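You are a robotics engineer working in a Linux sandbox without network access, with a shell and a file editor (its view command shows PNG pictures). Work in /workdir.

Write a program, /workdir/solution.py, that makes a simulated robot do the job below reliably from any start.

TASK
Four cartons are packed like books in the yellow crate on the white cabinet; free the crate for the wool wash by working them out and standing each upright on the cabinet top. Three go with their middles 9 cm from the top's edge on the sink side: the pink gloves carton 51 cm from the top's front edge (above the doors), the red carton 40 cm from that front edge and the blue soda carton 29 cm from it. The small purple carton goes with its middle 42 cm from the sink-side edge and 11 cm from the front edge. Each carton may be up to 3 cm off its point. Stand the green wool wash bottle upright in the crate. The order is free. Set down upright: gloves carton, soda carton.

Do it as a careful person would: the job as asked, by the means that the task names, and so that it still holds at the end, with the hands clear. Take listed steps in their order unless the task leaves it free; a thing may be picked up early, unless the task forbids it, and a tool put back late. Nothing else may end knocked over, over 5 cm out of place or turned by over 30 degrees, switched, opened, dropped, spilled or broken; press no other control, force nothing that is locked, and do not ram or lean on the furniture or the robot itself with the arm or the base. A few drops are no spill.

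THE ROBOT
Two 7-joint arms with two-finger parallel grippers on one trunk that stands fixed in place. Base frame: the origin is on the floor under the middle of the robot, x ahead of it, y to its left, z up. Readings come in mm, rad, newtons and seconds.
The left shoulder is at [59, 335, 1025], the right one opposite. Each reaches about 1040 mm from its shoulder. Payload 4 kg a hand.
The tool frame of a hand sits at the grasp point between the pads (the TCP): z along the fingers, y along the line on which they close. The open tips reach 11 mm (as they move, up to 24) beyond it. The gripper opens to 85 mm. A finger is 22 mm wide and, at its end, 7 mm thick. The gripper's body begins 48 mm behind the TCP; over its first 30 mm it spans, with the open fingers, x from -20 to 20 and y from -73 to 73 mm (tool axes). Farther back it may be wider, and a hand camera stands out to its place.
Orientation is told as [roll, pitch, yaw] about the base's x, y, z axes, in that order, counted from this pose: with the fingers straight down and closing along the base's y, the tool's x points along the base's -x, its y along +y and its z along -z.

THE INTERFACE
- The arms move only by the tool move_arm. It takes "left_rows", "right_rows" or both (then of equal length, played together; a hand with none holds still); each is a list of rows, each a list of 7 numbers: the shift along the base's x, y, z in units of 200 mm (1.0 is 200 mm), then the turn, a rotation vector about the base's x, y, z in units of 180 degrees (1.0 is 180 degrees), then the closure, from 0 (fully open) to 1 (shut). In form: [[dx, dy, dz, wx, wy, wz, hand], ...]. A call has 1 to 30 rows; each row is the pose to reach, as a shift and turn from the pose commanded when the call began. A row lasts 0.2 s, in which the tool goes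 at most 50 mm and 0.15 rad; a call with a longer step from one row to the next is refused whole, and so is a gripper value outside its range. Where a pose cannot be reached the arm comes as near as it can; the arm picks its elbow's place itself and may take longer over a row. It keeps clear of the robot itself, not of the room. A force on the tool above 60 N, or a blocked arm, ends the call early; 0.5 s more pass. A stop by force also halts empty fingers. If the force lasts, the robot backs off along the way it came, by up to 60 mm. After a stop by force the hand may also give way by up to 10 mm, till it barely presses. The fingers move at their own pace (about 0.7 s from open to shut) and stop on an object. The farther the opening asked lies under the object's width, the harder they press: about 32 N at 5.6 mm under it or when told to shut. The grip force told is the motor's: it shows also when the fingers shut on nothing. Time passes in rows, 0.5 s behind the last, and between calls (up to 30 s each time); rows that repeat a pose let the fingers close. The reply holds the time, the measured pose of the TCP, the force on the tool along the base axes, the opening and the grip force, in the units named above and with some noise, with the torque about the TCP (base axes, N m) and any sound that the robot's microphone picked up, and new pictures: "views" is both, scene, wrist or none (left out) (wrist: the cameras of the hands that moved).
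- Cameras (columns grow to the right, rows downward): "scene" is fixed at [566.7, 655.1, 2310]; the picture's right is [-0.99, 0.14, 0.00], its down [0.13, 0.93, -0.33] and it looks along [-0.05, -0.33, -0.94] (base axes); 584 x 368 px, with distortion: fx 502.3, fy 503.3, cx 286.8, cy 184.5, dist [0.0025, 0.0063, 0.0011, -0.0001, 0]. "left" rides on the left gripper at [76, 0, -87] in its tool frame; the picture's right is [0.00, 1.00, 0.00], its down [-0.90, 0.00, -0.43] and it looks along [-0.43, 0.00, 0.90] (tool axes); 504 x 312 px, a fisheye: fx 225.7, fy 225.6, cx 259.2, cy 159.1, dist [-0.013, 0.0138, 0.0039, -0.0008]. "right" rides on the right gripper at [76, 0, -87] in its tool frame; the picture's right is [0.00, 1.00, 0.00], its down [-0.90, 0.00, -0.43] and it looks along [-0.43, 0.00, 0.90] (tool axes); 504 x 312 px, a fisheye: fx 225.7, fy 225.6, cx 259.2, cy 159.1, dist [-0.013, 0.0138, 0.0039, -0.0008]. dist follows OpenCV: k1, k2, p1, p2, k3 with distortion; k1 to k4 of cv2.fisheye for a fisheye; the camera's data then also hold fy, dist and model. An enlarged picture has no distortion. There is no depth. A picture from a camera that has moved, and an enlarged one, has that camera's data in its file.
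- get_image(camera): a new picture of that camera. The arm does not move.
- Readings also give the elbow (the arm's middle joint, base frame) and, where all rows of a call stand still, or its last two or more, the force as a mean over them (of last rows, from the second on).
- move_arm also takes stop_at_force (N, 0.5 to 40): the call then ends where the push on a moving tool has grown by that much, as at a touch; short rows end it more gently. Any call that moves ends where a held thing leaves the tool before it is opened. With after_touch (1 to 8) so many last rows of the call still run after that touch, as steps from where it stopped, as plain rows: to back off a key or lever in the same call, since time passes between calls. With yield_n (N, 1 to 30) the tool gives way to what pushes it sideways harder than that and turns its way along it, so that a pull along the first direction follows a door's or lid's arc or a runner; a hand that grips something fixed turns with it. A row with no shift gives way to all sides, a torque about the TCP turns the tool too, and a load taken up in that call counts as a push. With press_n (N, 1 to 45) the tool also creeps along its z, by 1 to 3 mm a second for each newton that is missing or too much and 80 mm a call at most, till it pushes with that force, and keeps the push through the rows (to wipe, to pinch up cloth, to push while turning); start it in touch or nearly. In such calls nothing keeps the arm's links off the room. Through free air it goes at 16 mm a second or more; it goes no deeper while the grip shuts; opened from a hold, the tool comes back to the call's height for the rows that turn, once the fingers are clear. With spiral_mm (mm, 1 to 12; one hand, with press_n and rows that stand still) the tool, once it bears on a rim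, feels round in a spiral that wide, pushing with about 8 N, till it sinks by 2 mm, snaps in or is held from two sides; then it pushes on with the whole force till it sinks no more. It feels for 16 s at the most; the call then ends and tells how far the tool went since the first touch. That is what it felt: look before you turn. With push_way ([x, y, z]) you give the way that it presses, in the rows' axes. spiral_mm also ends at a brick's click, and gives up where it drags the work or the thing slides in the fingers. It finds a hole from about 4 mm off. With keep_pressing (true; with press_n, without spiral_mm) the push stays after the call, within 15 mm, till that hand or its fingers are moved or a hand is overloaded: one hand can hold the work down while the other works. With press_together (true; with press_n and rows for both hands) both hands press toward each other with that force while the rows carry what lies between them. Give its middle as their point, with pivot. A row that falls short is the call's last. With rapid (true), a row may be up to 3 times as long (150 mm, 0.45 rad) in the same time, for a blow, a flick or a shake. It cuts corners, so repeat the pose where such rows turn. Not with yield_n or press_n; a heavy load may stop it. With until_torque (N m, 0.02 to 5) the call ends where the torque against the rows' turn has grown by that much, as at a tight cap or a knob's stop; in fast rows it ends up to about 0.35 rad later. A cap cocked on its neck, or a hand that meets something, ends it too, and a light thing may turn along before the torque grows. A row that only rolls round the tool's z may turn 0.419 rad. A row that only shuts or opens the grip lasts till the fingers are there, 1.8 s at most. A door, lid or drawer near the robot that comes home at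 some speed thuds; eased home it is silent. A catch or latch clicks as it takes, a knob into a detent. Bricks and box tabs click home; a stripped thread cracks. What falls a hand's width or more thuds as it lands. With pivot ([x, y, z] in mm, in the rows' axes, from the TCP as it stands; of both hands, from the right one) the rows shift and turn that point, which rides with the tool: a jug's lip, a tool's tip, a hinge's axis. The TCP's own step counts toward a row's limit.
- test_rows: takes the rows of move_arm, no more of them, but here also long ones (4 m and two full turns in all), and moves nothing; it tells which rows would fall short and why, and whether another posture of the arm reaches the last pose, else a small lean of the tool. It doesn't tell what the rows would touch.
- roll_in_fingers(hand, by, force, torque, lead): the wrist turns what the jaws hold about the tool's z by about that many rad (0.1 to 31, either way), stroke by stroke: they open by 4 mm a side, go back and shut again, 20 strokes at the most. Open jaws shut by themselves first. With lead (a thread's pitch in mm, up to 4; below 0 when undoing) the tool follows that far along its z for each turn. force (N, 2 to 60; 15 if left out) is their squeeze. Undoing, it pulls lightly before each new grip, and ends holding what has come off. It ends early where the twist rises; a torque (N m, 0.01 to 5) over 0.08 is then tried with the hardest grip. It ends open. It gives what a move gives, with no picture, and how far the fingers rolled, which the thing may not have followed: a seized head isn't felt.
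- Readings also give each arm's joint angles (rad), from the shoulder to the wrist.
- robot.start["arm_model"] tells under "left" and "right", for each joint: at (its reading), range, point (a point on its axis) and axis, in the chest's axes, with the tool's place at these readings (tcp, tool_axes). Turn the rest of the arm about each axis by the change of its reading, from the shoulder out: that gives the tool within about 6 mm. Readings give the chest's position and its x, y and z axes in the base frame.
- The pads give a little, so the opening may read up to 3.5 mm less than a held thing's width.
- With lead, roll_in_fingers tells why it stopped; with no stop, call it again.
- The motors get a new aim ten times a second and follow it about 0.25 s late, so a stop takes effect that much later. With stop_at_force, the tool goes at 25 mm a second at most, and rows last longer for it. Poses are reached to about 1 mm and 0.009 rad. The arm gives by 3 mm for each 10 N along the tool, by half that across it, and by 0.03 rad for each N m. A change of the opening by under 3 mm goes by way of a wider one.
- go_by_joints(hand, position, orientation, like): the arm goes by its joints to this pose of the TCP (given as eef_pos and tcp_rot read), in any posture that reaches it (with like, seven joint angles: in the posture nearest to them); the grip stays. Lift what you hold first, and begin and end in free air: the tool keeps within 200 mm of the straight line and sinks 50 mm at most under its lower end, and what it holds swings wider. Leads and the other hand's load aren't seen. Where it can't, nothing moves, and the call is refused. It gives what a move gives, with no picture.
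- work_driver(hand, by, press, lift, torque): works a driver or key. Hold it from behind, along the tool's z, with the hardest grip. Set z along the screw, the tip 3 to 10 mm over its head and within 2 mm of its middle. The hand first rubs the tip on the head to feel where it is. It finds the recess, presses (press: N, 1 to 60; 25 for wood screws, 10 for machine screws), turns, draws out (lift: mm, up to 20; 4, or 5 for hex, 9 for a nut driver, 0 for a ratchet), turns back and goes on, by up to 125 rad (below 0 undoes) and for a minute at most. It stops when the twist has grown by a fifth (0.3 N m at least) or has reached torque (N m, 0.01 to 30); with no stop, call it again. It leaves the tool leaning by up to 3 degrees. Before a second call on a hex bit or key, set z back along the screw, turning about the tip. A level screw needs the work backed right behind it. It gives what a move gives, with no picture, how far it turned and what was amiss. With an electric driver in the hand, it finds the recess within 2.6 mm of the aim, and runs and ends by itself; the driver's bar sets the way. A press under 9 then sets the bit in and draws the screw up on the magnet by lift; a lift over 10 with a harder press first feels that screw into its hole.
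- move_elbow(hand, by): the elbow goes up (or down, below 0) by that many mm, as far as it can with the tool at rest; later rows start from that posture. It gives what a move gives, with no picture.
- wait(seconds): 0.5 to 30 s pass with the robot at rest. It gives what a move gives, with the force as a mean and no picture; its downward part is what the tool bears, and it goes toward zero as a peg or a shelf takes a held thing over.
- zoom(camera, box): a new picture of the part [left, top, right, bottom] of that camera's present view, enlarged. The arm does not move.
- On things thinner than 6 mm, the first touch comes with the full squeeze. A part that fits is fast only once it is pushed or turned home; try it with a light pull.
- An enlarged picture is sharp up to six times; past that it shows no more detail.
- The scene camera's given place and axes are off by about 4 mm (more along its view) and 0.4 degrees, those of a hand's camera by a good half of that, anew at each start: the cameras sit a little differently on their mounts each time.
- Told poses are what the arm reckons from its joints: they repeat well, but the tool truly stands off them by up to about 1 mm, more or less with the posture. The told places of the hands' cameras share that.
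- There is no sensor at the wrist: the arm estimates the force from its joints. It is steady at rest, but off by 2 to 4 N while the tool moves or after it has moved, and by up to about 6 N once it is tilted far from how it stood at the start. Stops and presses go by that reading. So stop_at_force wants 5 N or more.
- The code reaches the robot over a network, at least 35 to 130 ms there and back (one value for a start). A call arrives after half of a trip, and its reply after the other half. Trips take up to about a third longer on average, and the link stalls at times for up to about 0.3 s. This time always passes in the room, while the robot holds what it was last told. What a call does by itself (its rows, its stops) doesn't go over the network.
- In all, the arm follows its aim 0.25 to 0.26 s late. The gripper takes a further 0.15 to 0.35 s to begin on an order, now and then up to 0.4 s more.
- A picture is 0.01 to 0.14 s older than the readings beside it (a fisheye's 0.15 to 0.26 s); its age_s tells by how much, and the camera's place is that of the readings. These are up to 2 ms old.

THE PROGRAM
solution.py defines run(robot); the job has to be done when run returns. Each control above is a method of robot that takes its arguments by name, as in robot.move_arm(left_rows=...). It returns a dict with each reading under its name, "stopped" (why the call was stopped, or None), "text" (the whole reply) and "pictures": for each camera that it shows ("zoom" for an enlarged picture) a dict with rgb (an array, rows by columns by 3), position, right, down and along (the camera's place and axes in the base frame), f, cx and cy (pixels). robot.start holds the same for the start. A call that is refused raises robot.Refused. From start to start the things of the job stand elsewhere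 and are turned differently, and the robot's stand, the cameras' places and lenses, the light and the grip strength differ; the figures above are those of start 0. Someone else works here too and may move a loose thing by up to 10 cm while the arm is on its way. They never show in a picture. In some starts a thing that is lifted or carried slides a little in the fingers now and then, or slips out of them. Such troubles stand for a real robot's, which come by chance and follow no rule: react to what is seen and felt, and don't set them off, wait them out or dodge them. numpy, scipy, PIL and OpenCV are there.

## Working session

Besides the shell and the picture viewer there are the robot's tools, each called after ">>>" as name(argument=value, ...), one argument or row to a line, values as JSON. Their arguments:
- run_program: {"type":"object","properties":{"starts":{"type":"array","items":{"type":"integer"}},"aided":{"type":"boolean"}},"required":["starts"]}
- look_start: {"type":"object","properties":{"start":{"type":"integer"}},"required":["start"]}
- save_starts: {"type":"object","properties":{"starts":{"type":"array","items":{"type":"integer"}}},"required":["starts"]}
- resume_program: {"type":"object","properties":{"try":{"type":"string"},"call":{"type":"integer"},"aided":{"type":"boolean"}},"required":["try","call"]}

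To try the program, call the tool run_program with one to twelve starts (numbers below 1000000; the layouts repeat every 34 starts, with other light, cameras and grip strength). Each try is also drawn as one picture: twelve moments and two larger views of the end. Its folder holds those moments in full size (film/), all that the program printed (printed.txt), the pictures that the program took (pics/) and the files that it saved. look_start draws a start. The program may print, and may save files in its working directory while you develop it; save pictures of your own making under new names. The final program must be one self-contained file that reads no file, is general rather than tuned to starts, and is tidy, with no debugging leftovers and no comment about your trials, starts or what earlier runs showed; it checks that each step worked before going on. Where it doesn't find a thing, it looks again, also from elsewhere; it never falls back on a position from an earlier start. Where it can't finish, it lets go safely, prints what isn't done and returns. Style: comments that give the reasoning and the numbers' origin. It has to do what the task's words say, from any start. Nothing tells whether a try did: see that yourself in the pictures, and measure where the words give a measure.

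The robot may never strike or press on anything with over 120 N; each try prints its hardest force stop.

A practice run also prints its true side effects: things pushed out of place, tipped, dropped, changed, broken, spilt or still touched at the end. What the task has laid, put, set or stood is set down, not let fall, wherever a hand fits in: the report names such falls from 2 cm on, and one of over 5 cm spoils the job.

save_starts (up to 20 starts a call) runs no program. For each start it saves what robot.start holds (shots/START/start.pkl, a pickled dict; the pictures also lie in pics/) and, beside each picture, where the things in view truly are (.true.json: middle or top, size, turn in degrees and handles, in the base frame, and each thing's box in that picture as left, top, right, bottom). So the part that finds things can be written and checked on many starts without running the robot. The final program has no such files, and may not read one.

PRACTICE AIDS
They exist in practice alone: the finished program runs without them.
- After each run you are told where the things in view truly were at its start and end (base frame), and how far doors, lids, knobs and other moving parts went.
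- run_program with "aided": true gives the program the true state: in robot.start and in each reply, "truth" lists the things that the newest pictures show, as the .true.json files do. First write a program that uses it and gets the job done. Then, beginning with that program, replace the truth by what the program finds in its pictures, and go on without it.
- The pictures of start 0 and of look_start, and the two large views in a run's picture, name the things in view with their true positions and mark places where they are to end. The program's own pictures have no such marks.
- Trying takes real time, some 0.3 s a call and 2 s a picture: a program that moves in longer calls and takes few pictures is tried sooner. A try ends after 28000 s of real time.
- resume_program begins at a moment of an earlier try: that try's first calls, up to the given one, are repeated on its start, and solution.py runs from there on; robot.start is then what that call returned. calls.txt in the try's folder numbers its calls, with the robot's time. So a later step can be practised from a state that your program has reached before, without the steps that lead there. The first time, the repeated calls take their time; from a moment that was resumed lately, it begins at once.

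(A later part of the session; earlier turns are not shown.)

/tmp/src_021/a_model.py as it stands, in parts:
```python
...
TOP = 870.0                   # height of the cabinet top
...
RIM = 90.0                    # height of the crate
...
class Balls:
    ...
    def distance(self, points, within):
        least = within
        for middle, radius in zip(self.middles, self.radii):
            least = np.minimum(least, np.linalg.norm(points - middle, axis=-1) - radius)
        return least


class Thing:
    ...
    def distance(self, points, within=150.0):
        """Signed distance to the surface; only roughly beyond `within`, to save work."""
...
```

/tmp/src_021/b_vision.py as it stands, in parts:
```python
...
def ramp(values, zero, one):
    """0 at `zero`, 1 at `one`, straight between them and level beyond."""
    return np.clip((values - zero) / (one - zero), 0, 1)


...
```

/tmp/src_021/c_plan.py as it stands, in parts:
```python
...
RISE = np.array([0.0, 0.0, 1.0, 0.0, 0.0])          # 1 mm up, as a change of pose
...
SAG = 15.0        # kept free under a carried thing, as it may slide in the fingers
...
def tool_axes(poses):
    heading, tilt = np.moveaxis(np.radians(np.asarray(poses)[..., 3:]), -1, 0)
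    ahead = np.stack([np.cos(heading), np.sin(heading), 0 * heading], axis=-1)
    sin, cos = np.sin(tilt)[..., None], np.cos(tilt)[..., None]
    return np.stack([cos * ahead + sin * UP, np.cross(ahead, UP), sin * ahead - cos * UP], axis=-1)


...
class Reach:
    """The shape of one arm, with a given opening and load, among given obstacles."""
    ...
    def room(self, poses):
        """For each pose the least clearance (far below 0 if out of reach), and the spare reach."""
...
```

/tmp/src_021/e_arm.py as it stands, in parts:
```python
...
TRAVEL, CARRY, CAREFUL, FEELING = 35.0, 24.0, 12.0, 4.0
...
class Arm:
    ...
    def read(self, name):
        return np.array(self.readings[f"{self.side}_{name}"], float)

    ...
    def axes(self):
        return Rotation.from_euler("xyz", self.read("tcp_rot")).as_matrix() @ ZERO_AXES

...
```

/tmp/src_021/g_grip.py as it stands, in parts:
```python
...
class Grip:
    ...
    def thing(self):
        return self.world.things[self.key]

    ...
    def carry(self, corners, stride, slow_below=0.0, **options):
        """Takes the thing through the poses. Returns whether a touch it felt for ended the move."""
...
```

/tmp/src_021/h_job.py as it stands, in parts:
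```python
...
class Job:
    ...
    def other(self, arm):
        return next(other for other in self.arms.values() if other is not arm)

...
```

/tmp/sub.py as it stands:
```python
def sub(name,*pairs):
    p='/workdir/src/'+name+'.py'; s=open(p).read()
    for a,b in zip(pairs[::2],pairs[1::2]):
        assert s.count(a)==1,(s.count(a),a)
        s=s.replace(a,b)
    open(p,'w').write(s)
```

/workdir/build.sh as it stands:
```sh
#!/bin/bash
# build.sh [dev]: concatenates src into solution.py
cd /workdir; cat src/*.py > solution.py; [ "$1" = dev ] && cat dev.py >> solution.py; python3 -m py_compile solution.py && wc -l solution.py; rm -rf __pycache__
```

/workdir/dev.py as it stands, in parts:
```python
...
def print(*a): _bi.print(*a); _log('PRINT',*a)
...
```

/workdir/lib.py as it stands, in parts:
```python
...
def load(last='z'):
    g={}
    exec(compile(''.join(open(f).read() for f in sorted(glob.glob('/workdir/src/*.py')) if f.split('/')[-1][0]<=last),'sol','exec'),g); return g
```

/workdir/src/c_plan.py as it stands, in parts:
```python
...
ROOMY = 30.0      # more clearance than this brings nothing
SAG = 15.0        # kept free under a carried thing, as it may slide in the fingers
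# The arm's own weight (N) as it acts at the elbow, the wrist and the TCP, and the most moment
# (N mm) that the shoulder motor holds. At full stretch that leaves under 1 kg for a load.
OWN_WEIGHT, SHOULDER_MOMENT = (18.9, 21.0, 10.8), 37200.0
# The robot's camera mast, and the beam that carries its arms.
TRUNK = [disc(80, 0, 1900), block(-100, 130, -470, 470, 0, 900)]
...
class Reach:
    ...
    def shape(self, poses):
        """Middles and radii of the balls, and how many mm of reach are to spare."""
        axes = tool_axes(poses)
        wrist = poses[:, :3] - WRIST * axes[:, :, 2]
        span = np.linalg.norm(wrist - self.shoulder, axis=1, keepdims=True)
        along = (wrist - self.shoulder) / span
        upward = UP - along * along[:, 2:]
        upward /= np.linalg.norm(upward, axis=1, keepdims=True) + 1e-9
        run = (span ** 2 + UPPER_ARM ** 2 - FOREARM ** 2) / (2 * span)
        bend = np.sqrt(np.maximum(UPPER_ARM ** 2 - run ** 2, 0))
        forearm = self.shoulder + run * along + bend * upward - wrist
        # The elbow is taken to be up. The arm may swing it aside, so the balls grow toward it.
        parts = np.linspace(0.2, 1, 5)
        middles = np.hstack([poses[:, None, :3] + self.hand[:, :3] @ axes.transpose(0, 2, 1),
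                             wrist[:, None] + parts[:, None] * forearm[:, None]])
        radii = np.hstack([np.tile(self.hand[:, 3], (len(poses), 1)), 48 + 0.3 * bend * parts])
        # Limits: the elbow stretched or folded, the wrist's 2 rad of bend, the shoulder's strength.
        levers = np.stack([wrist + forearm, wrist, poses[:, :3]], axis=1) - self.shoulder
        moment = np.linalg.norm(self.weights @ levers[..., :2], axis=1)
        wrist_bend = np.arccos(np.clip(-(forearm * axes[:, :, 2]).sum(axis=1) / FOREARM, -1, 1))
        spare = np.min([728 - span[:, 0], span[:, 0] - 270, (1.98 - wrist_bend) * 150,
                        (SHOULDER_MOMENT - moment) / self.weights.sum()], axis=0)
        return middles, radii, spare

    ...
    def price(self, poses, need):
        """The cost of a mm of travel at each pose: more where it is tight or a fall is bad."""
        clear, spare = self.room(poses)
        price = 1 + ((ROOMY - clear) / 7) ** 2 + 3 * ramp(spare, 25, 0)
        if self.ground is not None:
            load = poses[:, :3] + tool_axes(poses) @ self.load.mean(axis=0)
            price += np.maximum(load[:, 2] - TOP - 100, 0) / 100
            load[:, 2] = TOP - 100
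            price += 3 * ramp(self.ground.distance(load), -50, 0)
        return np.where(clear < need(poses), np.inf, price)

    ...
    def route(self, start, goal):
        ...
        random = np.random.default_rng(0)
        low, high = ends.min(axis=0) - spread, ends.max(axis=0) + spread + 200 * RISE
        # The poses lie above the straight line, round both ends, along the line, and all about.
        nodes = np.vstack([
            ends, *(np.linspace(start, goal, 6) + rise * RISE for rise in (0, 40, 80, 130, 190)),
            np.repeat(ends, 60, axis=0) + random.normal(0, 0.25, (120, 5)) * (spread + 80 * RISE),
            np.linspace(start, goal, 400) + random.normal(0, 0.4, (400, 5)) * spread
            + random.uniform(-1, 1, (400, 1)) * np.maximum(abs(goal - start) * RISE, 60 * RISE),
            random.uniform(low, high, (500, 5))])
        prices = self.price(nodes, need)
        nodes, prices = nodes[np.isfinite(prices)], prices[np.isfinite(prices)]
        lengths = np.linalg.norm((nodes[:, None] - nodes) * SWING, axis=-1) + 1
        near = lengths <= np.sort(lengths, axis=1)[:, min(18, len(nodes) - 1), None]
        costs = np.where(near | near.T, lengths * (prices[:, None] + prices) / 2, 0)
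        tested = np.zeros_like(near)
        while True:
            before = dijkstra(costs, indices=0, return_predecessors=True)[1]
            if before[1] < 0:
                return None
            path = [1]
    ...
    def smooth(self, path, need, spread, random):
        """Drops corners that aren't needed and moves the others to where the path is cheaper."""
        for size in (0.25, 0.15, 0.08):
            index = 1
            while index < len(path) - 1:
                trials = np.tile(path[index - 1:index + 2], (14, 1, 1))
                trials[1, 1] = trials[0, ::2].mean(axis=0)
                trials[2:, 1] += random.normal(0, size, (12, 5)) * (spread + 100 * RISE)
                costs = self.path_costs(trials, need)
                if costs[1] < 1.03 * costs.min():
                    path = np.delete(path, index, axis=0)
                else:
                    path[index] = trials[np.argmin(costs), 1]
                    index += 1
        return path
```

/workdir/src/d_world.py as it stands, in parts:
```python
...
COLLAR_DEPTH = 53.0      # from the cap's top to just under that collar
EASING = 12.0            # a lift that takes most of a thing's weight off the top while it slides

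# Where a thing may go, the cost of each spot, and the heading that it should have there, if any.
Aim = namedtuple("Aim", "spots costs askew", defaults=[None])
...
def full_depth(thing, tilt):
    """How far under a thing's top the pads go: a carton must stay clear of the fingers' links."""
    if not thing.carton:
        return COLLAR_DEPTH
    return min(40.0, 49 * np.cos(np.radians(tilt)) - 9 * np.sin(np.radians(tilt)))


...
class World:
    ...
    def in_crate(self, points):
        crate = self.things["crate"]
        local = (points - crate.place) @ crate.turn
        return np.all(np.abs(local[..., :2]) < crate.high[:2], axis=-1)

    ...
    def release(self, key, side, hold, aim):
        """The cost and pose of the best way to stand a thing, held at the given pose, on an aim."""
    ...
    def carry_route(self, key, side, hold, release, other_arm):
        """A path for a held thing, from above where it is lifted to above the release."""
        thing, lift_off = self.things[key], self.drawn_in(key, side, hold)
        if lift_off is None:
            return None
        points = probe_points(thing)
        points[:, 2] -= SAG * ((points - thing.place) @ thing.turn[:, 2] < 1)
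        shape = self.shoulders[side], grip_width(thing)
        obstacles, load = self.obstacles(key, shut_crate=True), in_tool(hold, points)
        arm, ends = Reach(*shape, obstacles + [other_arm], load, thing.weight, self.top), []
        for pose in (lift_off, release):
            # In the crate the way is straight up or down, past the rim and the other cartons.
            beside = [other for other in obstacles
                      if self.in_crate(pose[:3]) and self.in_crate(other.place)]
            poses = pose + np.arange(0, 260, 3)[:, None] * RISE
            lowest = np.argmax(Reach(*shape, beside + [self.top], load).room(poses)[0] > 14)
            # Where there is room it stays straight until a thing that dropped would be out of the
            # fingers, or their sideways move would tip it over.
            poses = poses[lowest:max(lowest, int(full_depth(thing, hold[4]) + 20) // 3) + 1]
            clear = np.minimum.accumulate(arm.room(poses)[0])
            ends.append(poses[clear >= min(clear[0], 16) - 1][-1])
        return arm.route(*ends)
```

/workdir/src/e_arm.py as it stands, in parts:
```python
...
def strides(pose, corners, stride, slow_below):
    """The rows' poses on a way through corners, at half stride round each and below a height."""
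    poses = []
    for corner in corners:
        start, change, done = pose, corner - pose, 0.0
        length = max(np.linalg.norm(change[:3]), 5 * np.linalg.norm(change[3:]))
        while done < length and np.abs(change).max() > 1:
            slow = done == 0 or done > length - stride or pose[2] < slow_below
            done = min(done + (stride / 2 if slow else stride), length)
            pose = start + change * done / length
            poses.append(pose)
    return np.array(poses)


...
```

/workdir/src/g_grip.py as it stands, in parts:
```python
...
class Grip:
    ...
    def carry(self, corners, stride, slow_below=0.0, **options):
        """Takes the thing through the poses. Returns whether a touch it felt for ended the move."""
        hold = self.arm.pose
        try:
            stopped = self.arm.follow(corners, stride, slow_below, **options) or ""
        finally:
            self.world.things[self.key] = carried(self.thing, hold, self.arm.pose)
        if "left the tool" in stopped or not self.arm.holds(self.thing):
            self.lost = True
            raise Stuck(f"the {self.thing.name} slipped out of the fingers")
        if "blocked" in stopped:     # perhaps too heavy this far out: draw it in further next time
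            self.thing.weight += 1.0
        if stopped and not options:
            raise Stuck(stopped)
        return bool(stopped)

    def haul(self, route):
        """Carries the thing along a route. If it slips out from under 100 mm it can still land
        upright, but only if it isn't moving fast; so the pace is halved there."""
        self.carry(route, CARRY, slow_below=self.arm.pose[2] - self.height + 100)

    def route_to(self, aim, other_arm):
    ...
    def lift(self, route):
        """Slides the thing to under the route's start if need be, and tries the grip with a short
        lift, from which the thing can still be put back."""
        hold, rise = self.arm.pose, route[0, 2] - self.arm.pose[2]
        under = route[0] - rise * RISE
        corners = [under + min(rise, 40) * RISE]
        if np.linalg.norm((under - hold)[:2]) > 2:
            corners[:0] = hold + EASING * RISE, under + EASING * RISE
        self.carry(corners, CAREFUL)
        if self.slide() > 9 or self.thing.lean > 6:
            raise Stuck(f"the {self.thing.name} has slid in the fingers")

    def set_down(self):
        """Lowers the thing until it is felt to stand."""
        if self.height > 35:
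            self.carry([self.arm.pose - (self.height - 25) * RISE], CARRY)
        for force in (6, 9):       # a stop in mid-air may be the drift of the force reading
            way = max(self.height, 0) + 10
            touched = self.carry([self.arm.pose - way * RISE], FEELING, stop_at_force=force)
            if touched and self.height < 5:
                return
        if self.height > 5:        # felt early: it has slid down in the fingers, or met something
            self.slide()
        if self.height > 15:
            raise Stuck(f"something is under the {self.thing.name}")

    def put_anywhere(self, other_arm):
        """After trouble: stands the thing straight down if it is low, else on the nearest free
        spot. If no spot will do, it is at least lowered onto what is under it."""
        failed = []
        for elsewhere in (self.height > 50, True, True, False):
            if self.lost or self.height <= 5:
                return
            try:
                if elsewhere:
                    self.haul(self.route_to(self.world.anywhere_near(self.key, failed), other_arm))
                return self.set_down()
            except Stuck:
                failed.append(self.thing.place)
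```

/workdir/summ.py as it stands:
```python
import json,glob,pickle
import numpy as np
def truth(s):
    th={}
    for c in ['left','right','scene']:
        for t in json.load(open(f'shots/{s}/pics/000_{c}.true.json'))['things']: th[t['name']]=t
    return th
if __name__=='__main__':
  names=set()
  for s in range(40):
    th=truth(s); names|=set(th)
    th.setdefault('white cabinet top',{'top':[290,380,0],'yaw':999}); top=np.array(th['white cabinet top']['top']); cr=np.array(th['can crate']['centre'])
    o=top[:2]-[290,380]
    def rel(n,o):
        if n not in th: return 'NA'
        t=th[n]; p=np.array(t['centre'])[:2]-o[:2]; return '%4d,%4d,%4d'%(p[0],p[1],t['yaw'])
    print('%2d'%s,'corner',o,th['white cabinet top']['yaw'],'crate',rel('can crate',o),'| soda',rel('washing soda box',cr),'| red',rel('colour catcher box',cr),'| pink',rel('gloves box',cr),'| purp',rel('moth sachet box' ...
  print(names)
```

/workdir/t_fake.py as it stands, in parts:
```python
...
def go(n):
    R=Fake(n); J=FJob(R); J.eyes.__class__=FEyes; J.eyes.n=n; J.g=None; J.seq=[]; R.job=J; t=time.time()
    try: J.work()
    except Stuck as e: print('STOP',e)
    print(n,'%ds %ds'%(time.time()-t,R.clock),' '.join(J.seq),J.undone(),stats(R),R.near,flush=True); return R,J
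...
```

```bash
cd /workdir && cat t_fake.py; cat /tmp/sub.py; cat lib.py; cat data.py
```

```text
"""Kinematic stand-in for the robot: runs the Job's planning and motion offline with true places."""
import lib,sys,time,pickle; G=lib.load('h'); globals().update(G)
import data,kin0
from t_survey import true_pose
np.set_printoptions(precision=1,suppress=True,linewidth=220)
class Fake:
    class Refused(Exception): pass
    def __init__(s,n):
        s.start=pickle.load(open(f'shots/{n}/start.pkl','rb')); s.k={h:kin0.Arm(s.start['arm_model'][h],np.array(s.start['chest position'])) for h in('left','right')}
        s.q={h:np.array(s.start[h+'_joint angles']) for h in s.k}; s.gap={h:85. for h in s.k}; s.hist=[]; s.near=(999,); s.dev=[]; s.clock=0; s.job=None
    def reply(s):
        r={'stopped':None,'text':'','clock':s.clock}
        for h in s.k:
            p,R,P,_=s.k[h].fk(s.q[h]); r.update({h+'_eef_pos':p,h+'_tcp_rot':Rotation.from_matrix(R@ZERO_AXES).as_euler('xyz'),h+'_joint angles':s.q[h],h+'_elbow':P[3],h+'_finger_gap':s.gap[h]+(4.6 if s.gap[h] in(35.4,) else 8 if s.gap[h] in (47,40) else 0),h+'_gripper_force':10,h+'_wrist_force':np.zeros(3)})
        return r
    def sim(s,h,rows):
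        k=s.k[h]; q=s.q[h]; p0,R0,_,_=k.fk(q); last=np.zeros(6); out=[]
        for row in np.array(rows):
            a,b=Rotation.from_rotvec(last[3:]*np.pi),Rotation.from_rotvec(row[3:6]*np.pi); d=(b*a.inv()).as_rotvec(); n=int(max(np.linalg.norm(row[:3]-last[:3])*200/20,np.linalg.norm(d)/0.08))+1
            for f in np.arange(1,n+1)/n:
                p=p0+200*(last[:3]+(row[:3]-last[:3])*f); R=(Rotation.from_rotvec(d*f)*a).as_matrix()@R0; q=k.ik(q,p,R,it=2)
            if np.linalg.norm(k.fk(q)[0]-p)>1: q=k.ik(q,p,R,it=25)
            out.append((q,np.linalg.norm(k.fk(q)[0]-p))); last=row[:6]
        return out
    def check(s,h,Q):
        P=np.array([s.k[h].fk(q)[2] for q in Q]); pts=np.vstack([np.linspace(P[:,1],P[:,3],6).reshape(-1,3),np.linspace(P[:,3],P[:,5],8).reshape(-1,3)])
        for o in s.job.world.obstacles(): s.near=min(s.near,(int(o.distance(pts).min()-48),o.name[:7],h[0],s.job.seq[-1] if s.job.seq else ''))
    def test_rows(s,**kw):
        h='left' if 'left_rows' in kw else 'right'; return {'text':'would fall short' if max(e for q,e in s.sim(h,kw[h+'_rows']))>5 else 'ok'}
    def move_arm(s,**kw):
        h='left' if 'left_rows' in kw else 'right'; rows=kw[h+'_rows']
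        st='stop_at_force' in kw and s.job.g
        if st: rows=[r for r in rows if r[2]*200>-s.job.g.height-1] or [[0]*6+[rows[0][6]]]
        o=s.sim(h,rows); s.q[h]=o[-1][0]; s.gap[h]=round(85*(1-rows[-1][6]),1); s.hist+=[(h,q) for q,e in o]; s.check(h,[q for q,e in o]); s.clock+=0.2*len(rows)+0.6; return dict(s.reply(),stopped='touch' if st else None)
    def go_by_joints(s,hand,position,orientation,like):
        q0=s.q[hand]; s.q[hand]=s.k[hand].ik(np.array(like,float),np.array(position),Rotation.from_euler('xyz',orientation).as_matrix()@ZERO_AXES,it=20); P=np.array([s.k[hand].fk(q)[0] for q in np.linspace(q0,s.q[hand],15)]); s.dev.append((np.linalg.norm(P-np.linspace(P[0],P[-1],15),axis=1).max(),min(P[0,2],P[-1,2])-P[:,2].min())); s.clock+=3; return s.reply()
class FEyes(Eyes):
    def look(s,*c): return []
    def locate(s,*a,**k): pass
    def notice_moves(s,*a,**k): pass
    def gone(s,*a): return False
    def find_packed(s,*a,**k): return True
    def find_room(s,v):
        s.world.set_top(np.append(data.corner(s.n),TOP),np.eye(3))
        for k,t in data.layout(s.n).items(): p,y=true_pose(k,t); s.things[k]=s.things[k].at(p,about_z(wrap(y,180)))
        return True
G['Imprint']=lambda *a:None
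class FJob(Job):
    def move(s,key,aim): s.seq.append(key[:3]); return Job.move(s,key,aim)
    def grasp(s,arm,key,*a): s.seq[-1]+=arm.side[0].upper(); s.g=None; s.g=Job.grasp(s,arm,key,*a); return s.g
    def let_go(s,*a): s.g=None; return Job.let_go(s,*a)
def stats(R):
    o=[]
    for h in R.k:
        Q=np.array([q for hh,q in R.hist if hh==h][17:]); sw=[]
        for q in Q:
            _,_,P,_=R.k[h].fk(q); a=P[5]-P[1]; a/=np.linalg.norm(a); u=UP-a*a[2]; u/=np.linalg.norm(u); e=P[3]-P[1]; 
            if P[5][0]>330: sw.append(np.degrees(np.arctan2(e@np.cross(u,a)*(1 if h=='left' else -1),e@u)))
        o.append('%s q%.1f %s'%(h[0],abs(Q[:,[0,2,4,6]]).max(),np.round([min(sw),max(sw)]) if sw else ''))
    return ' '.join(o)
def go(n):
    R=Fake(n); J=FJob(R); J.eyes.__class__=FEyes; J.eyes.n=n; J.g=None; J.seq=[]; R.job=J; t=time.time()
    try: J.work()
    except Stuck as e: print('STOP',e)
    print(n,'%ds %ds'%(time.time()-t,R.clock),' '.join(J.seq),J.undone(),stats(R),R.near,flush=True); return R,J
if __name__=='__main__':
    if len(sys.argv)>2: exec(sys.argv[2],G)
    for n in eval(sys.argv[1]): go(n)
def sub(name,*pairs):
    p='/workdir/src/'+name+'.py'; s=open(p).read()
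    for a,b in zip(pairs[::2],pairs[1::2]):
        assert s.count(a)==1,(s.count(a),a)
        s=s.replace(a,b)
    open(p,'w').write(s)
import glob
def load(last='z'):
    g={}
    exec(compile(''.join(open(f).read() for f in sorted(glob.glob('/workdir/src/*.py')) if f.split('/')[-1][0]<=last),'sol','exec'),g); return g
"""Offline data: every saved picture with the truth that goes with it."""
import pickle,glob,json,numpy as np
N={'pink':'gloves box','red':'colour catcher box','blue':'washing soda box','purple':'moth sachet box','bottle':'wool wash bottle','crate':'can crate','ammonia':'ammonia bottle','jug':'bleach jug'}
K={v:k for k,v in N.items()}
from summ import truth
def corner(s):
    s%=34
    if s==23: return np.array([320.,-300])
    if s==31: return np.array([320.,-250])
    return np.array(truth(s)['white cabinet top']['top'][:2])-[300,400]
def layout(s): return {K[n]:t for n,t in truth(s%34).items() if n in K}
def shots():
    for s in range(40):
        st=pickle.load(open(f'shots/{s}/start.pkl','rb'))
        for c,p in st['pictures'].items(): yield dict(start=s,tag='start',cam=c,pic=p,T=layout(s),rep=st,seen=set(layout(s)))
def run(d):
    s=int(d.split('start')[1]); T=layout(s); last={}
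    for i,(tag,r) in enumerate(pickle.load(open(d+'/log.pkl','rb'))):
        seen=set(); last={**last,**r}
        for t in r.get('truth',[]) or []:
            if t['name'] in K and 'centre' in t: T={**T,K[t['name']]:t}; seen.add(K[t['name']])
        for c,p in (r.get('pictures') or {}).items(): yield dict(start=s,tag=tag,cam=c,pic=p,T=T,rep=last,seen=seen,i=i,dir=d)
def runs(pat):
    for d in sorted(glob.glob('runs/'+pat)):
        if glob.glob(d+'/log.pkl'): yield from run(d)
```

```bash
cd /workdir && cp -r src /tmp/src_before_vertical && python3 - <<'E'
exec(open('/tmp/sub.py').read())
sub('d_world',
'''EASING = 12.0            # a lift that takes most of a thing's weight off the top while it slides
''','''EASING = 12.0            # a lift that takes most of a thing's weight off the top while it slides
LOW = 36.0               # a thing that slips out from no higher than this lands upright
''',
'''        """A path for a held thing, from above where it is lifted to above the release."""''',
'''        """A path for a held thing: from straight above where it is lifted, over, and straight
        down to just above the release, or above the rim if that is in the crate."""''',
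'''        for pose in (lift_off, release):
            # In the crate the way is straight up or down, past the rim and the other cartons.
            beside = [other for other in obstacles
                      if self.in_crate(pose[:3]) and self.in_crate(other.place)]
            poses = pose + np.arange(0, 260, 3)[:, None] * RISE
            lowest = np.argmax(Reach(*shape, beside + [self.top], load).room(poses)[0] > 14)
            # Where there is room it stays straight until a thing that dropped would be out of the
            # fingers, or their sideways move would tip it over.
            poses = poses[lowest:max(lowest, int(full_depth(thing, hold[4]) + 20) // 3) + 1]
            clear = np.minimum.accumulate(arm.room(poses)[0])
            ends.append(poses[clear >= min(clear[0], 16) - 1][-1])
        return arm.route(*ends)''',
'''        crated = self.in_crate(np.array([lift_off, release])[:, :3])
        # A thing that slips out while it also moves sideways tips over more easily, so the height
        # that the rim calls for is gained and lost straight, as far as there is room.
        level = LOW + RIM * crated.any()
        rises = np.arange(LOW, 260, 3)
        for pose, inside in zip((lift_off, release), crated):
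            beside = [other for other in obstacles if inside and self.in_crate(other.place)]
            poses = pose + rises[:, None] * RISE
            lowest = np.argmax(Reach(*shape, beside + [self.top], load).room(poses)[0] > 14)
            poses = poses[lowest:max(lowest, np.searchsorted(rises, level)) + 1]
            clear = np.minimum.accumulate(arm.room(poses)[0])
            ends.append(poses[clear >= min(clear[0], 16) - 1][-1])
        route = arm.route(*ends)
        return route if route is None or crated[1] else np.vstack([route, release + LOW * RISE])''')
E
cat > t_ends.py <<'E'
import t_fake,sys; from t_fake import *
G=t_fake.G; old=G['Grip'].haul; out=[]
def haul(s,route):
    z0=s.arm.pose[2]-s.height; d=np.linalg.norm(np.diff(route[:,:2],axis=0),axis=1)
    out.append('%s t%d '%(s.key[:3],route[0,4])+'%d'%(route[0,2]-z0)+''.join(' -%d- %d'%(a,z-z0) for a,z in zip(d,route[1:,2])))
    return old(s,route)
G['Grip'].haul=haul
for n in eval(sys.argv[1]):
    out.clear(); go(n); print('    '+' | '.join(out))
E
(OMP_NUM_THREADS=1 python3 t_ends.py "range(0,34,3)" > /tmp/a.txt & OMP_NUM_THREADS=1 python3 t_ends.py "range(1,34,6)" > /tmp/b.txt; wait); cut -c1-330 /tmp/a.txt /tmp/b.txt | grep '^  '
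```

```text
    pin t34 179 -6- 192 -127- 184 -125- 57 -132- 58 -31- 70 -0- 31 | blu t25 125 -21- 130 -39- 179 -41- 208 -154- 181 -109- 121 -0- 31 | red t34 125 -128- 142 -114- 111 -76- 79 -85- 114 -16- 121 -0- 31 | pur t15 125 -169- 143 -64- 121 -0- 31 | bot t60 71 -45- 57 -101- 75 -107- 129 -140- 139 -44- 129
    pin t39 179 -6- 192 -107- 183 -196- 55 -90- 97 -23- 121 -0- 31 | blu t20 125 -15- 143 -13- 192 -147- 194 -122- 121 -0- 31 | red t40 125 -194- 140 -70- 93 -30- 127 -92- 121 -32- 121 -0- 31 | pur t10 125 -245- 146 -34- 121 -0- 31 | bot t59 74 -71- 51 -102- 97 -42- 128 -50- 136 -137- 129
    bot t60 35 -10- 43 -69- 50 -13- 35 -0- 35 | pin t39 179 -6- 192 -102- 184 -173- 52 -134- 94 -13- 112 -0- 31 | blu t20 125 -12- 133 -5- 179 -17- 196 -85- 204 -144- 121 -0- 31 | red t35 125 -57- 167 -215- 238 -53- 190 -20- 121 -0- 31 | pur t10 125 -216- 133 -88- 121 -0- 31 | bot t60 80 -16- 77 -125- 114 -87- 139 -174- 129
    pin t40 179 -17- 186 -43- 187 -46- 185 -156- 67 -128- 89 -27- 112 -0- 31 | blu t20 125 -19- 133 -36- 179 -54- 205 -109- 186 -128- 121 -0- 31 | red t35 125 -85- 178 -209- 239 -42- 176 -21- 121 -0- 31 | pur t10 125 -150- 140 -99- 121 -0- 31 | bot t59 125 -156- 139 -163- 129
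    pin t39 179 -6- 192 -95- 186 -218- 60 -94- 102 -10- 112 -0- 31 | blu t15 125 -24- 136 -44- 196 -130- 192 -124- 121 -0- 31 | red t34 125 -69- 178 -199- 243 -53- 182 -20- 121 -0- 31 | pur t10 125 -216- 133 -88- 121 -0- 31 | bot t60 125 -64- 215 -37- 216 -88- 213 -125- 129
    pin t39 179 -6- 192 -74- 197 -253- 60 -84- 112 -0- 31 | blu t15 125 -15- 143 -10- 202 -155- 188 -93- 121 -0- 31 | red t39 125 -192- 166 -73- 166 -96- 51 -83- 105 -20- 121 -0- 31 | pur t10 125 -19- 133 -228- 129 -59- 121 -0- 31 | bot t70 125 -119- 83 -40- 105 -80- 128 -104- 143 -52- 129
    pin t44 179 -6- 192 -109- 183 -187- 63 -119- 121 -0- 31 | blu t20 125 -19- 133 -27- 181 -65- 205 -122- 183 -116- 121 -0- 31 | red t40 125 -81- 194 -238- 222 -26- 161 -19- 114 -18- 115 -0- 31 | pur t10 125 -149- 143 -101- 121 -0- 31 | bot t60 95 -79- 74 -129- 138 -152- 129
    pin t39 179 -83- 198 -201- 83 -114- 102 -10- 112 -0- 31 | blu t15 125 -19- 133 -19- 176 -59- 205 -133- 181 -97- 121 -0- 31 | red t35 125 -230- 135 -107- 81 -92- 121 -0- 31 | pur t10 125 -127- 140 -128- 121 -0- 31 | bot t60 74 -22- 51 -60- 58 -104- 56 -85- 136 -167- 129
    pin t40 179 -6- 192 -119- 184 -179- 58 -92- 79 -40- 121 -0- 31 | blu t20 125 -21- 130 -29- 180 -51- 205 -120- 183 -104- 121 -0- 31 | red t20 125 -41- 186 -183- 222 -81- 199 -32- 119 -35- 115 -0- 31 | pur t10 125 -234- 146 -34- 121 -0- 31 | bot t59 83 -83- 57 -89- 123 -80- 163 -133- 129
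    pin t34 179 -17- 186 -95- 184 -172- 65 -113- 65 -21- 70 -0- 31 | blu t20 125 -19- 133 -20- 176 -44- 209 -123- 186 -123- 121 -0- 31 | red t20 125 -172- 137 -40- 83 -82- 56 -83- 76 -30- 115 -0- 31 | pur t10 125 -228- 146 -34- 121 -0- 31 | bot t60 74 -28- 59 -65- 75 -248- 153 -90- 129
    pin t34 179 -17- 186 -108- 187 -150- 62 -99- 56 -51- 70 -0- 31 | blu t25 125 -19- 133 -25- 185 -79- 202 -141- 180 -118- 121 -0- 31 | red t34 125 -120- 135 -177- 112 -124- 99 -29- 121 -0- 31 | pur t15 125 -61- 131 -147- 133 -25- 121 -0- 31 | bot t60 74 -107- 46 -143- 143 -146- 129
    pin t39 179 -6- 192 -118- 183 -161- 63 -115- 94 -13- 112 -0- 31 | blu t15 125 -21- 130 -29- 180 -51- 205 -120- 183 -104- 121 -0- 31 | red t19 125 -179- 139 -134- 72 -88- 73 -24- 118 -0- 31 | pur t10 125 -233- 146 -34- 121 -0- 31 | bot t60 74 -6- 62 -181- 43 -103- 131 -59- 141 -83- 129
    pin t40 179 -16- 196 -98- 177 -92- 90 -117- 57 -79- 102 -10- 112 -0- 31 | blu t20 125 -19- 133 -23- 185 -76- 202 -118- 190 -125- 121 -0- 31 | red t35 125 -90- 194 -220- 221 -37- 121 -0- 31 | pur t15 125 -157- 141 -91- 121 -0- 31 | bot t60 80 -26- 67 -111- 108 -136- 149 -91- 129
    pin t44 179 -6- 192 -98- 182 -151- 55 -130- 88 -44- 121 -0- 31 | blu t20 125 -15- 143 -13- 192 -164- 194 -107- 121 -0- 31 | red t39 125 -206- 144 -65- 131 -104- 73 -85- 102 -20- 118 -0- 31 | pur t15 125 -205- 141 -74- 112 -27- 118 -0- 31 | bot t55 80 -215- 115 -50- 143 -125- 129
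    pin t40 179 -112- 189 -55- 140 -152- 69 -84- 102 -10- 112 -0- 31 | blu t20 125 -19- 133 -19- 180 -46- 207 -127- 187 -124- 121 -0- 31 | red t34 125 -53- 175 -142- 215 -159- 209 -60- 121 -0- 31 | pur t10 125 -148- 140 -98- 121 -0- 31 | bot t60 125 -157- 139 -78- 129
    pin t39 179 -6- 192 -112- 179 -160- 53 -134- 102 -10- 112 -0- 31 | blu t35 125 -19- 133 -33- 181 -27- 200 -156- 186 -133- 121 -0- 31 | red t34 125 -155- 139 -165- 78 -98- 121 -0- 31 | pur t10 125 -62- 131 -148- 133 -25- 121 -0- 31 | bot t60 74 -9- 58 -150- 64 -105- 143 -152- 129
    pin t40 179 -85- 198 -225- 71 -92- 102 -10- 112 -0- 31 | blu t20 125 -19- 133 -36- 179 -55- 205 -109- 186 -129- 121 -0- 31 | red t35 125 -66- 190 -236- 221 -37- 121 -0- 31 | pur t10 125 -148- 140 -98- 121 -0- 31 | bot t60 125 -140- 142 -187- 129
    pin t39 179 -6- 192 -108- 178 -144- 58 -173- 94 -13- 112 -0- 31 | blu t15 125 -24- 136 -44- 196 -131- 192 -125- 121 -0- 31 | red t34 125 -236- 163 -60- 133 -75- 82 -88- 121 -0- 31 | pur t10 125 -171- 135 -135- 121 -0- 31 | bot t55 62 -79- 48 -71- 134 -100- 257 -244- 129
```

```bash
cd /workdir && cp /tmp/src_before_vertical/* src/ && python3 - <<'E'
exec(open('/tmp/sub.py').read())
sub('c_plan',
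'''SAG = 15.0        # kept free under a carried thing, as it may slide in the fingers
''','''SAG = 15.0        # kept free under a carried thing, as it may slide in the fingers
# A carton that falls on one edge gets enough spin to tip over from about 65 mm up. At this height
# there is a margin for its speed, and one that slips out is still just clear of the fingers.
LOW = 40.0
''',
'''            load = poses[:, :3] + tool_axes(poses) @ self.load.mean(axis=0)
            price += np.maximum(load[:, 2] - TOP - 100, 0) / 100
            load[:, 2] = TOP - 100
            price += 3 * ramp(self.ground.distance(load), -50, 0)
''','''            axes = tool_axes(poses)
            height = poses[:, 2] + (self.load @ axes[0, 2]).min() + SAG - TOP
            under = poses[:, :3] + axes @ self.load.mean(axis=0)
            under[:, 2] = TOP - 100
            price += 3 * ramp(self.ground.distance(under), -50, 0)
            price *= 1 + 3 * ramp(height, LOW, LOW + 20)
''',
'''            random.uniform(low, high, (500, 5))])
''','''            random.uniform(low, high, (500, 5))])
        if len(self.load):      # a load also gets many poses that are level with the lower end
            nodes = np.vstack([nodes, nodes[2::3] * (1 - RISE) + ends[:, 2].min() * RISE])
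''',
'''                trials[2:, 1] += random.normal(0, size, (12, 5)) * (spread + 100 * RISE)
''','''                trials[2:, 1] += random.normal(0, size, (12, 5)) * spread
                trials[8:, 1, 2] += random.normal(0, 100 * size, 6)
''')
sub('d_world',
'''            poses = pose + np.arange(0, 260, 3)[:, None] * RISE
            lowest = np.argmax(Reach(*shape, beside + [self.top], load).room(poses)[0] > 14)
            # Where there is room it stays straight until a thing that dropped would be out of the
            # fingers, or their sideways move would tip it over.
            poses = poses[lowest:max(lowest, int(full_depth(thing, hold[4]) + 20) // 3) + 1]
            clear = np.minimum.accumulate(arm.room(poses)[0])
            ends.append(poses[clear >= min(clear[0], 16) - 1][-1])
''','''            poses = pose + np.arange(LOW, 260, 3)[:, None] * RISE
            ends.append(poses[np.argmax(Reach(*shape, beside, load).room(poses)[0] > 14)])
''',
'''        arm, ends = Reach(*shape, obstacles + [other_arm], load, thing.weight, self.top), []
''','''        ends = []
''',
'''        return arm.route(*ends)''','''        return Reach(*shape, obstacles + [other_arm], load, thing.weight, self.top).route(*ends)''')
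E
(OMP_NUM_THREADS=1 python3 t_ends.py "range(0,34,6)" > /tmp/a.txt & OMP_NUM_THREADS=1 python3 t_ends.py "range(1,34,6)" > /tmp/b.txt; wait); cut -c1-330 /tmp/a.txt /tmp/b.txt
```

```text
0 29s 201s pinR bluRR redR purL botR [] l q1.0 [-1.  7.] r q1.5 [-3. 29.] (87, 'wall bo', 'r', 'pinR')
    pin t34 180 -6- 193 -94- 188 -84- 125 -64- 35 -131- 38 -43- 35 | blu t25 117 -17- 132 -21- 196 -115- 216 -91- 152 -39- 94 -28- 35 -69- 35 | red t34 117 -6- 130 -103- 152 -73- 129 -119- 35 -114- 35 -13- 35 | pur t15 117 -10- 139 -199- 143 -30- 115 -13- 61 -13- 35 | bot t60 39 -209- 39 -48- 133 -166- 143 -15- 121
6 33s 215s botR pinR bluRR redR purR botR [] l q0.5 [-1. -1.] r q1.5 [-10.  14.] (102, 'ammonia', 'r', 'botR')
    bot t60 39 -90- 39 | pin t39 180 -6- 193 -124- 184 -85- 84 -37- 35 -182- 35 | blu t20 117 -24- 138 -24- 197 -120- 193 -81- 117 -42- 35 | red t35 117 -3- 132 -83- 194 -217- 234 -65- 147 -40- 35 -23- 35 | pur t10 117 -107- 172 -156- 117 -43- 35 | bot t60 39 -88- 192 -156- 246 -164- 121
12 24s 192s pinR bluRR redR purR botR [] l q0.7 [-6. -6.] r q1.6 [-15.   9.] (102, 'ammonia', 'r', 'pinR')
    pin t39 180 -6- 193 -120- 184 -129- 35 -174- 35 | blu t15 117 -20- 138 -51- 193 -135- 196 -92- 108 -26- 35 | red t34 117 -3- 132 -82- 197 -172- 252 -67- 168 -10- 40 -15- 35 | pur t10 117 -107- 172 -156- 117 -43- 35 | bot t60 39 -5- 49 -5- 229 -82- 270 -200- 168 -37- 121
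18 24s 192s pinR bluRR redR purR botR [] l q0.5 [-1. -1.] r q1.6 [-6. 21.] (102, 'tap', 'r', 'redR')
    pin t44 180 -6- 193 -104- 188 -90- 96 -34- 35 -76- 35 -146- 35 | blu t20 117 -24- 138 -24- 197 -181- 193 -92- 120 -29- 35 | red t40 117 -31- 180 -266- 232 -53- 114 -29- 35 | pur t10 117 -10- 137 -190- 137 -35- 115 -9- 35 | bot t60 39 -37- 39 -106- 43 -43- 138 -157- 138 -17- 121
24 25s 193s pinR bluRR redR purR botR [] l q0.9 [-5. -5.] r q1.5 [-9. 13.] (89, 'shelf', 'r', 'redR')
    pin t40 180 -6- 193 -121- 184 -80- 133 -54- 35 -135- 35 -35- 35 | blu t20 117 -24- 138 -24- 197 -166- 193 -103- 112 -24- 35 | red t20 117 -23- 169 -119- 214 -182- 232 -72- 35 | pur t10 117 -37- 155 -183- 137 -39- 115 -9- 35 | bot t59 39 -85- 39 -65- 39 -23- 102 -95- 158 -110- 138 -11- 121
30 26s 195s pinR bluRR redR purL botL [] l q1.2 [-4. 10.] r q1.5 [ 0. 30.] (61, 'ammonia', 'l', 'botL')
    pin t34 180 -6- 193 -102- 188 -77- 125 -65- 35 -139- 38 -39- 35 | blu t25 117 -23- 143 -23- 197 -213- 193 -94- 120 -33- 35 | red t34 117 -6- 130 -103- 170 -103- 106 -12- 35 -82- 35 -64- 35 -42- 35 | pur t15 117 -15- 141 -197- 129 -22- 120 -8- 45 -13- 35 | bot t60 39 -59- 39 -112- 39 -52- 131 -165- 143 -13- 121
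1 27s 195s pinR bluRR redR purL botR [] l q1.0 [-1.  0.] r q1.6 [-2. 15.] (103, 'wall bo', 'r', 'pinR')
    pin t40 180 -6- 193 -97- 185 -77- 126 -63- 35 -172- 35 | blu t20 117 -23- 143 -23- 197 -203- 193 -87- 120 -29- 35 | red t35 117 -34- 169 -262- 241 -36- 158 -9- 35 -10- 35 | pur t15 117 -22- 138 -181- 137 -37- 121 -13- 35 | bot t60 39 -132- 39 -48- 132 -167- 138 -18- 121
7 26s 200s pinR bluRR redR purR botL [] l q0.9 [-16.   5.] r q1.7 [-2. 40.] (52, 'ammonia', 'l', 'botL')
    pin t44 180 -6- 193 -111- 182 -100- 84 -37- 35 -183- 35 | blu t20 117 -19- 125 -8- 180 -49- 208 -122- 188 -73- 90 -18- 35 -42- 35 | red t39 117 -7- 129 -122- 152 -169- 167 -66- 42 -80- 35 -13- 35 | pur t15 117 -106- 172 -156- 117 -43- 35 | bot t55 39 -80- 39 -49- 211 -97- 227 -166- 121
13 22s 189s pinR bluRR redR purR botR [] l q0.9 [-5. -5.] r q1.5 [-4. 14.] (103, 'wool wa', 'r', 'pinR')
    pin t40 180 -10- 193 -121- 187 -86- 119 -49- 38 -196- 35 | blu t20 117 -29- 142 -26- 197 -181- 193 -100- 124 -19- 35 | red t34 117 -26- 169 -149- 253 -142- 245 -15- 35 -9- 35 | pur t10 114 -13- 133 -190- 137 -34- 115 -9- 35 | bot t60 39 -68- 136 -161- 137 -8- 121
19 24s 199s pinR bluRR redR purL botL [] l q1.3 [-11.   1.] r q1.6 [ 1. 34.] (70, 'ammonia', 'l', 'botL')
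    pin t39 180 -6- 193 -98- 185 -76- 125 -48- 35 -193- 35 | blu t35 117 -24- 138 -24- 197 -186- 195 -97- 119 -32- 35 | red t34 117 -6- 130 -88- 171 -86- 129 -128- 35 -99- 35 -13- 35 | pur t10 117 -15- 141 -203- 128 -22- 121 -5- 35 -13- 35 | bot t60 39 -180- 39 -58- 132 -62- 140 -107- 134 -7- 121
25 25s 191s pinR bluRR redR purR botR [] l q0.6 [-4. -4.] r q1.5 [-2. 16.] (104, 'shelf', 'r', 'redR')
    pin t40 180 -6- 193 -103- 188 -69- 126 -48- 35 -191- 35 | blu t20 117 -24- 138 -24- 197 -180- 198 -100- 114 -13- 35 | red t35 114 -5- 127 -154- 246 -129- 241 -52- 191 -7- 35 -10- 35 | pur t10 114 -13- 133 -190- 137 -42- 115 -0- 35 | bot t60 39 -124- 39 -26- 136 -173- 134 -5- 121
31 27s 196s pinR bluRR redR purR botR [] l q0.7 [-2. -2.] r q2.5 [-13.  24.] (102, 'ammonia', 'r', 'botR')
    pin t39 180 -6- 193 -114- 188 -122- 35 -202- 35 | blu t15 117 -24- 138 -42- 197 -149- 196 -108- 35 | red t34 117 -7- 129 -115- 145 -171- 170 -50- 35 -102- 35 -17- 35 | pur t10 117 -97- 170 -168- 117 -45- 35 | bot t55 39 -150- 39 -35- 184 -88- 264 -208- 138 -3- 121
```

```bash
cd /workdir && python3 - <<'E'
exec(open('/tmp/sub.py').read())
sub('e_arm',
'''    """The rows' poses on a way through corners, at half stride round each and below a height."""''',
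'''    """The rows' poses on a way through corners: at half stride round each, and carefully below
    a given height."""''',
'''            slow = done == 0 or done > length - stride or pose[2] < slow_below
            done = min(done + (stride / 2 if slow else stride), length)
''','''            step = stride / 2 if done == 0 or done > length - stride else stride
            done = min(done + (min(step, CAREFUL) if pose[2] < slow_below else step), length)
''')
sub('g_grip',
'''        """Carries the thing along a route. If it slips out from under 100 mm it can still land
        upright, but only if it isn't moving fast; so the pace is halved there."""
        self.carry(route, CARRY, slow_below=self.arm.pose[2] - self.height + 100)
''','''        """Carries the thing along a route: slowly where it is low enough to land upright if it
        slips out, and without delay where it is not."""
        self.carry(route, TRAVEL, slow_below=self.arm.pose[2] - self.height + LOW + 10)
''',
'''        hold, rise = self.arm.pose, route[0, 2] - self.arm.pose[2]
        under = route[0] - rise * RISE
        corners = [under + min(rise, 40) * RISE]
''','''        hold = self.arm.pose
        under = route[0] + (hold - route[0]) * RISE
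        corners = [under + LOW * RISE]
''',
'''        if self.height > 35:
            self.carry([self.arm.pose - (self.height - 25) * RISE], CARRY)
''','''        if self.height > LOW + 5:
            self.haul([self.arm.pose - (self.height - LOW) * RISE])
''',
'''(self.height > 50, True, True, False)''','''(self.height > LOW + 10, True, True, False)''')
E
./build.sh dev; cat t_fallen.py t_gone.py
```

```text
1697 solution.py
from t_groups import *
rng=np.random.default_rng(0); A=[]
def ratio(W,k,V):
    th=W.things[k]; E=Evidence(th,V,W.others(k)); turns=about_z(np.arange(0,360,30))@Rotation.from_rotvec([np.pi/2,0,0]).as_matrix()
    f=E.search(W.spots_round(th.place,200,25)+th.size[1]/2*UP,turns); a=[E.agreement(x.place[None],x.turn[None],6)[0] for x in(f,th)]; return a
if sys.argv[1]=='0':
  for s,k in((7,'pink'),(33,'bottle'),(28,'bottle')):
    g=list(groups('017_start%d'%s,lambda g:True))[-1]; W=g['W']; E=Eyes(None,g['arms'],W)
    if E.search(k,g['V'],W.all_spots()): print(s,k,'fallen',E.fallen(k,g['V']),ratio(W,k,g['V']))
for g in groups('01[56]*' if sys.argv[1]=='1' else '01[12]*',lambda g:'stand_back' in g[0]['tag']):
    W=g['W']; E=Eyes(None,g['arms'],W); true=dict(W.things)
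    for k in ORDER:
        ok=E.search(k,g['V'],W.all_spots()); e=np.linalg.norm((W.things[k].place-true[k].place)[:2])
        if not ok: print(g['s'],k,'not found')
        else:
            l,st=ratio(W,k,g['V'])
            if l>0.7*st or e>15: print(g['s'],k,'err %d lying %.4f standing %.4f'%(e,l,st),flush=True)
        W.things[k]=true[k]
from t_groups import *
rng=np.random.default_rng(0); A=[];B=[]
for g in groups('01[1-6]*',lambda g:'stand_back' in g[0]['tag']):
    W=g['W']; true=dict(W.things)
    for k,th in true.items(): W.things[k]=th.at(th.place+[*rng.normal(0,2,2)+[0,2],0],about_z(th.yaw+180*rng.integers(2)+rng.normal(0,12 if k in('bottle','jug') else 1.5)))
    for k in ORDER:
        s=Evidence(W.things[k],g['V'],W.others(k)).support(W.things[k]); A.append((round(s.denied,2),round(s.shown,2),k,g['s']))
print(len(A),'most denied',[(float(a),float(b),k,s) for a,b,k,s in sorted(A)[-8:]]); print('least shown',[(float(a),float(b),k,s) for a,b,k,s in sorted(A,key=lambda a:a[1])[:6]])
for s,k in((7,'pink'),(33,'bottle'),(28,'bottle')):
    G=list(groups('017_start%d'%s,lambda g:True)); g=G[-1]; W=g['W']; before=G[-2]['W'].things[k]; L=pickle.load(open(g['d']+'/log.pkl','rb'))
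    p={7:[745,-78],33:[693,-205],28:[718,-100]}[s]; W.things[k]=before.at([*p,TOP],before.turn)
    print(s,k,'toppled:',np.round(Evidence(W.things[k],g['V'],W.others(k)).support(W.things[k]),2),'search finds standing:',Eyes(None,g['arms'],W).search(k,g['V'],W.all_spots()),np.round(Evidence(W.things[k],g['V'],W.others(k)).support(W.things[k]),2))
```

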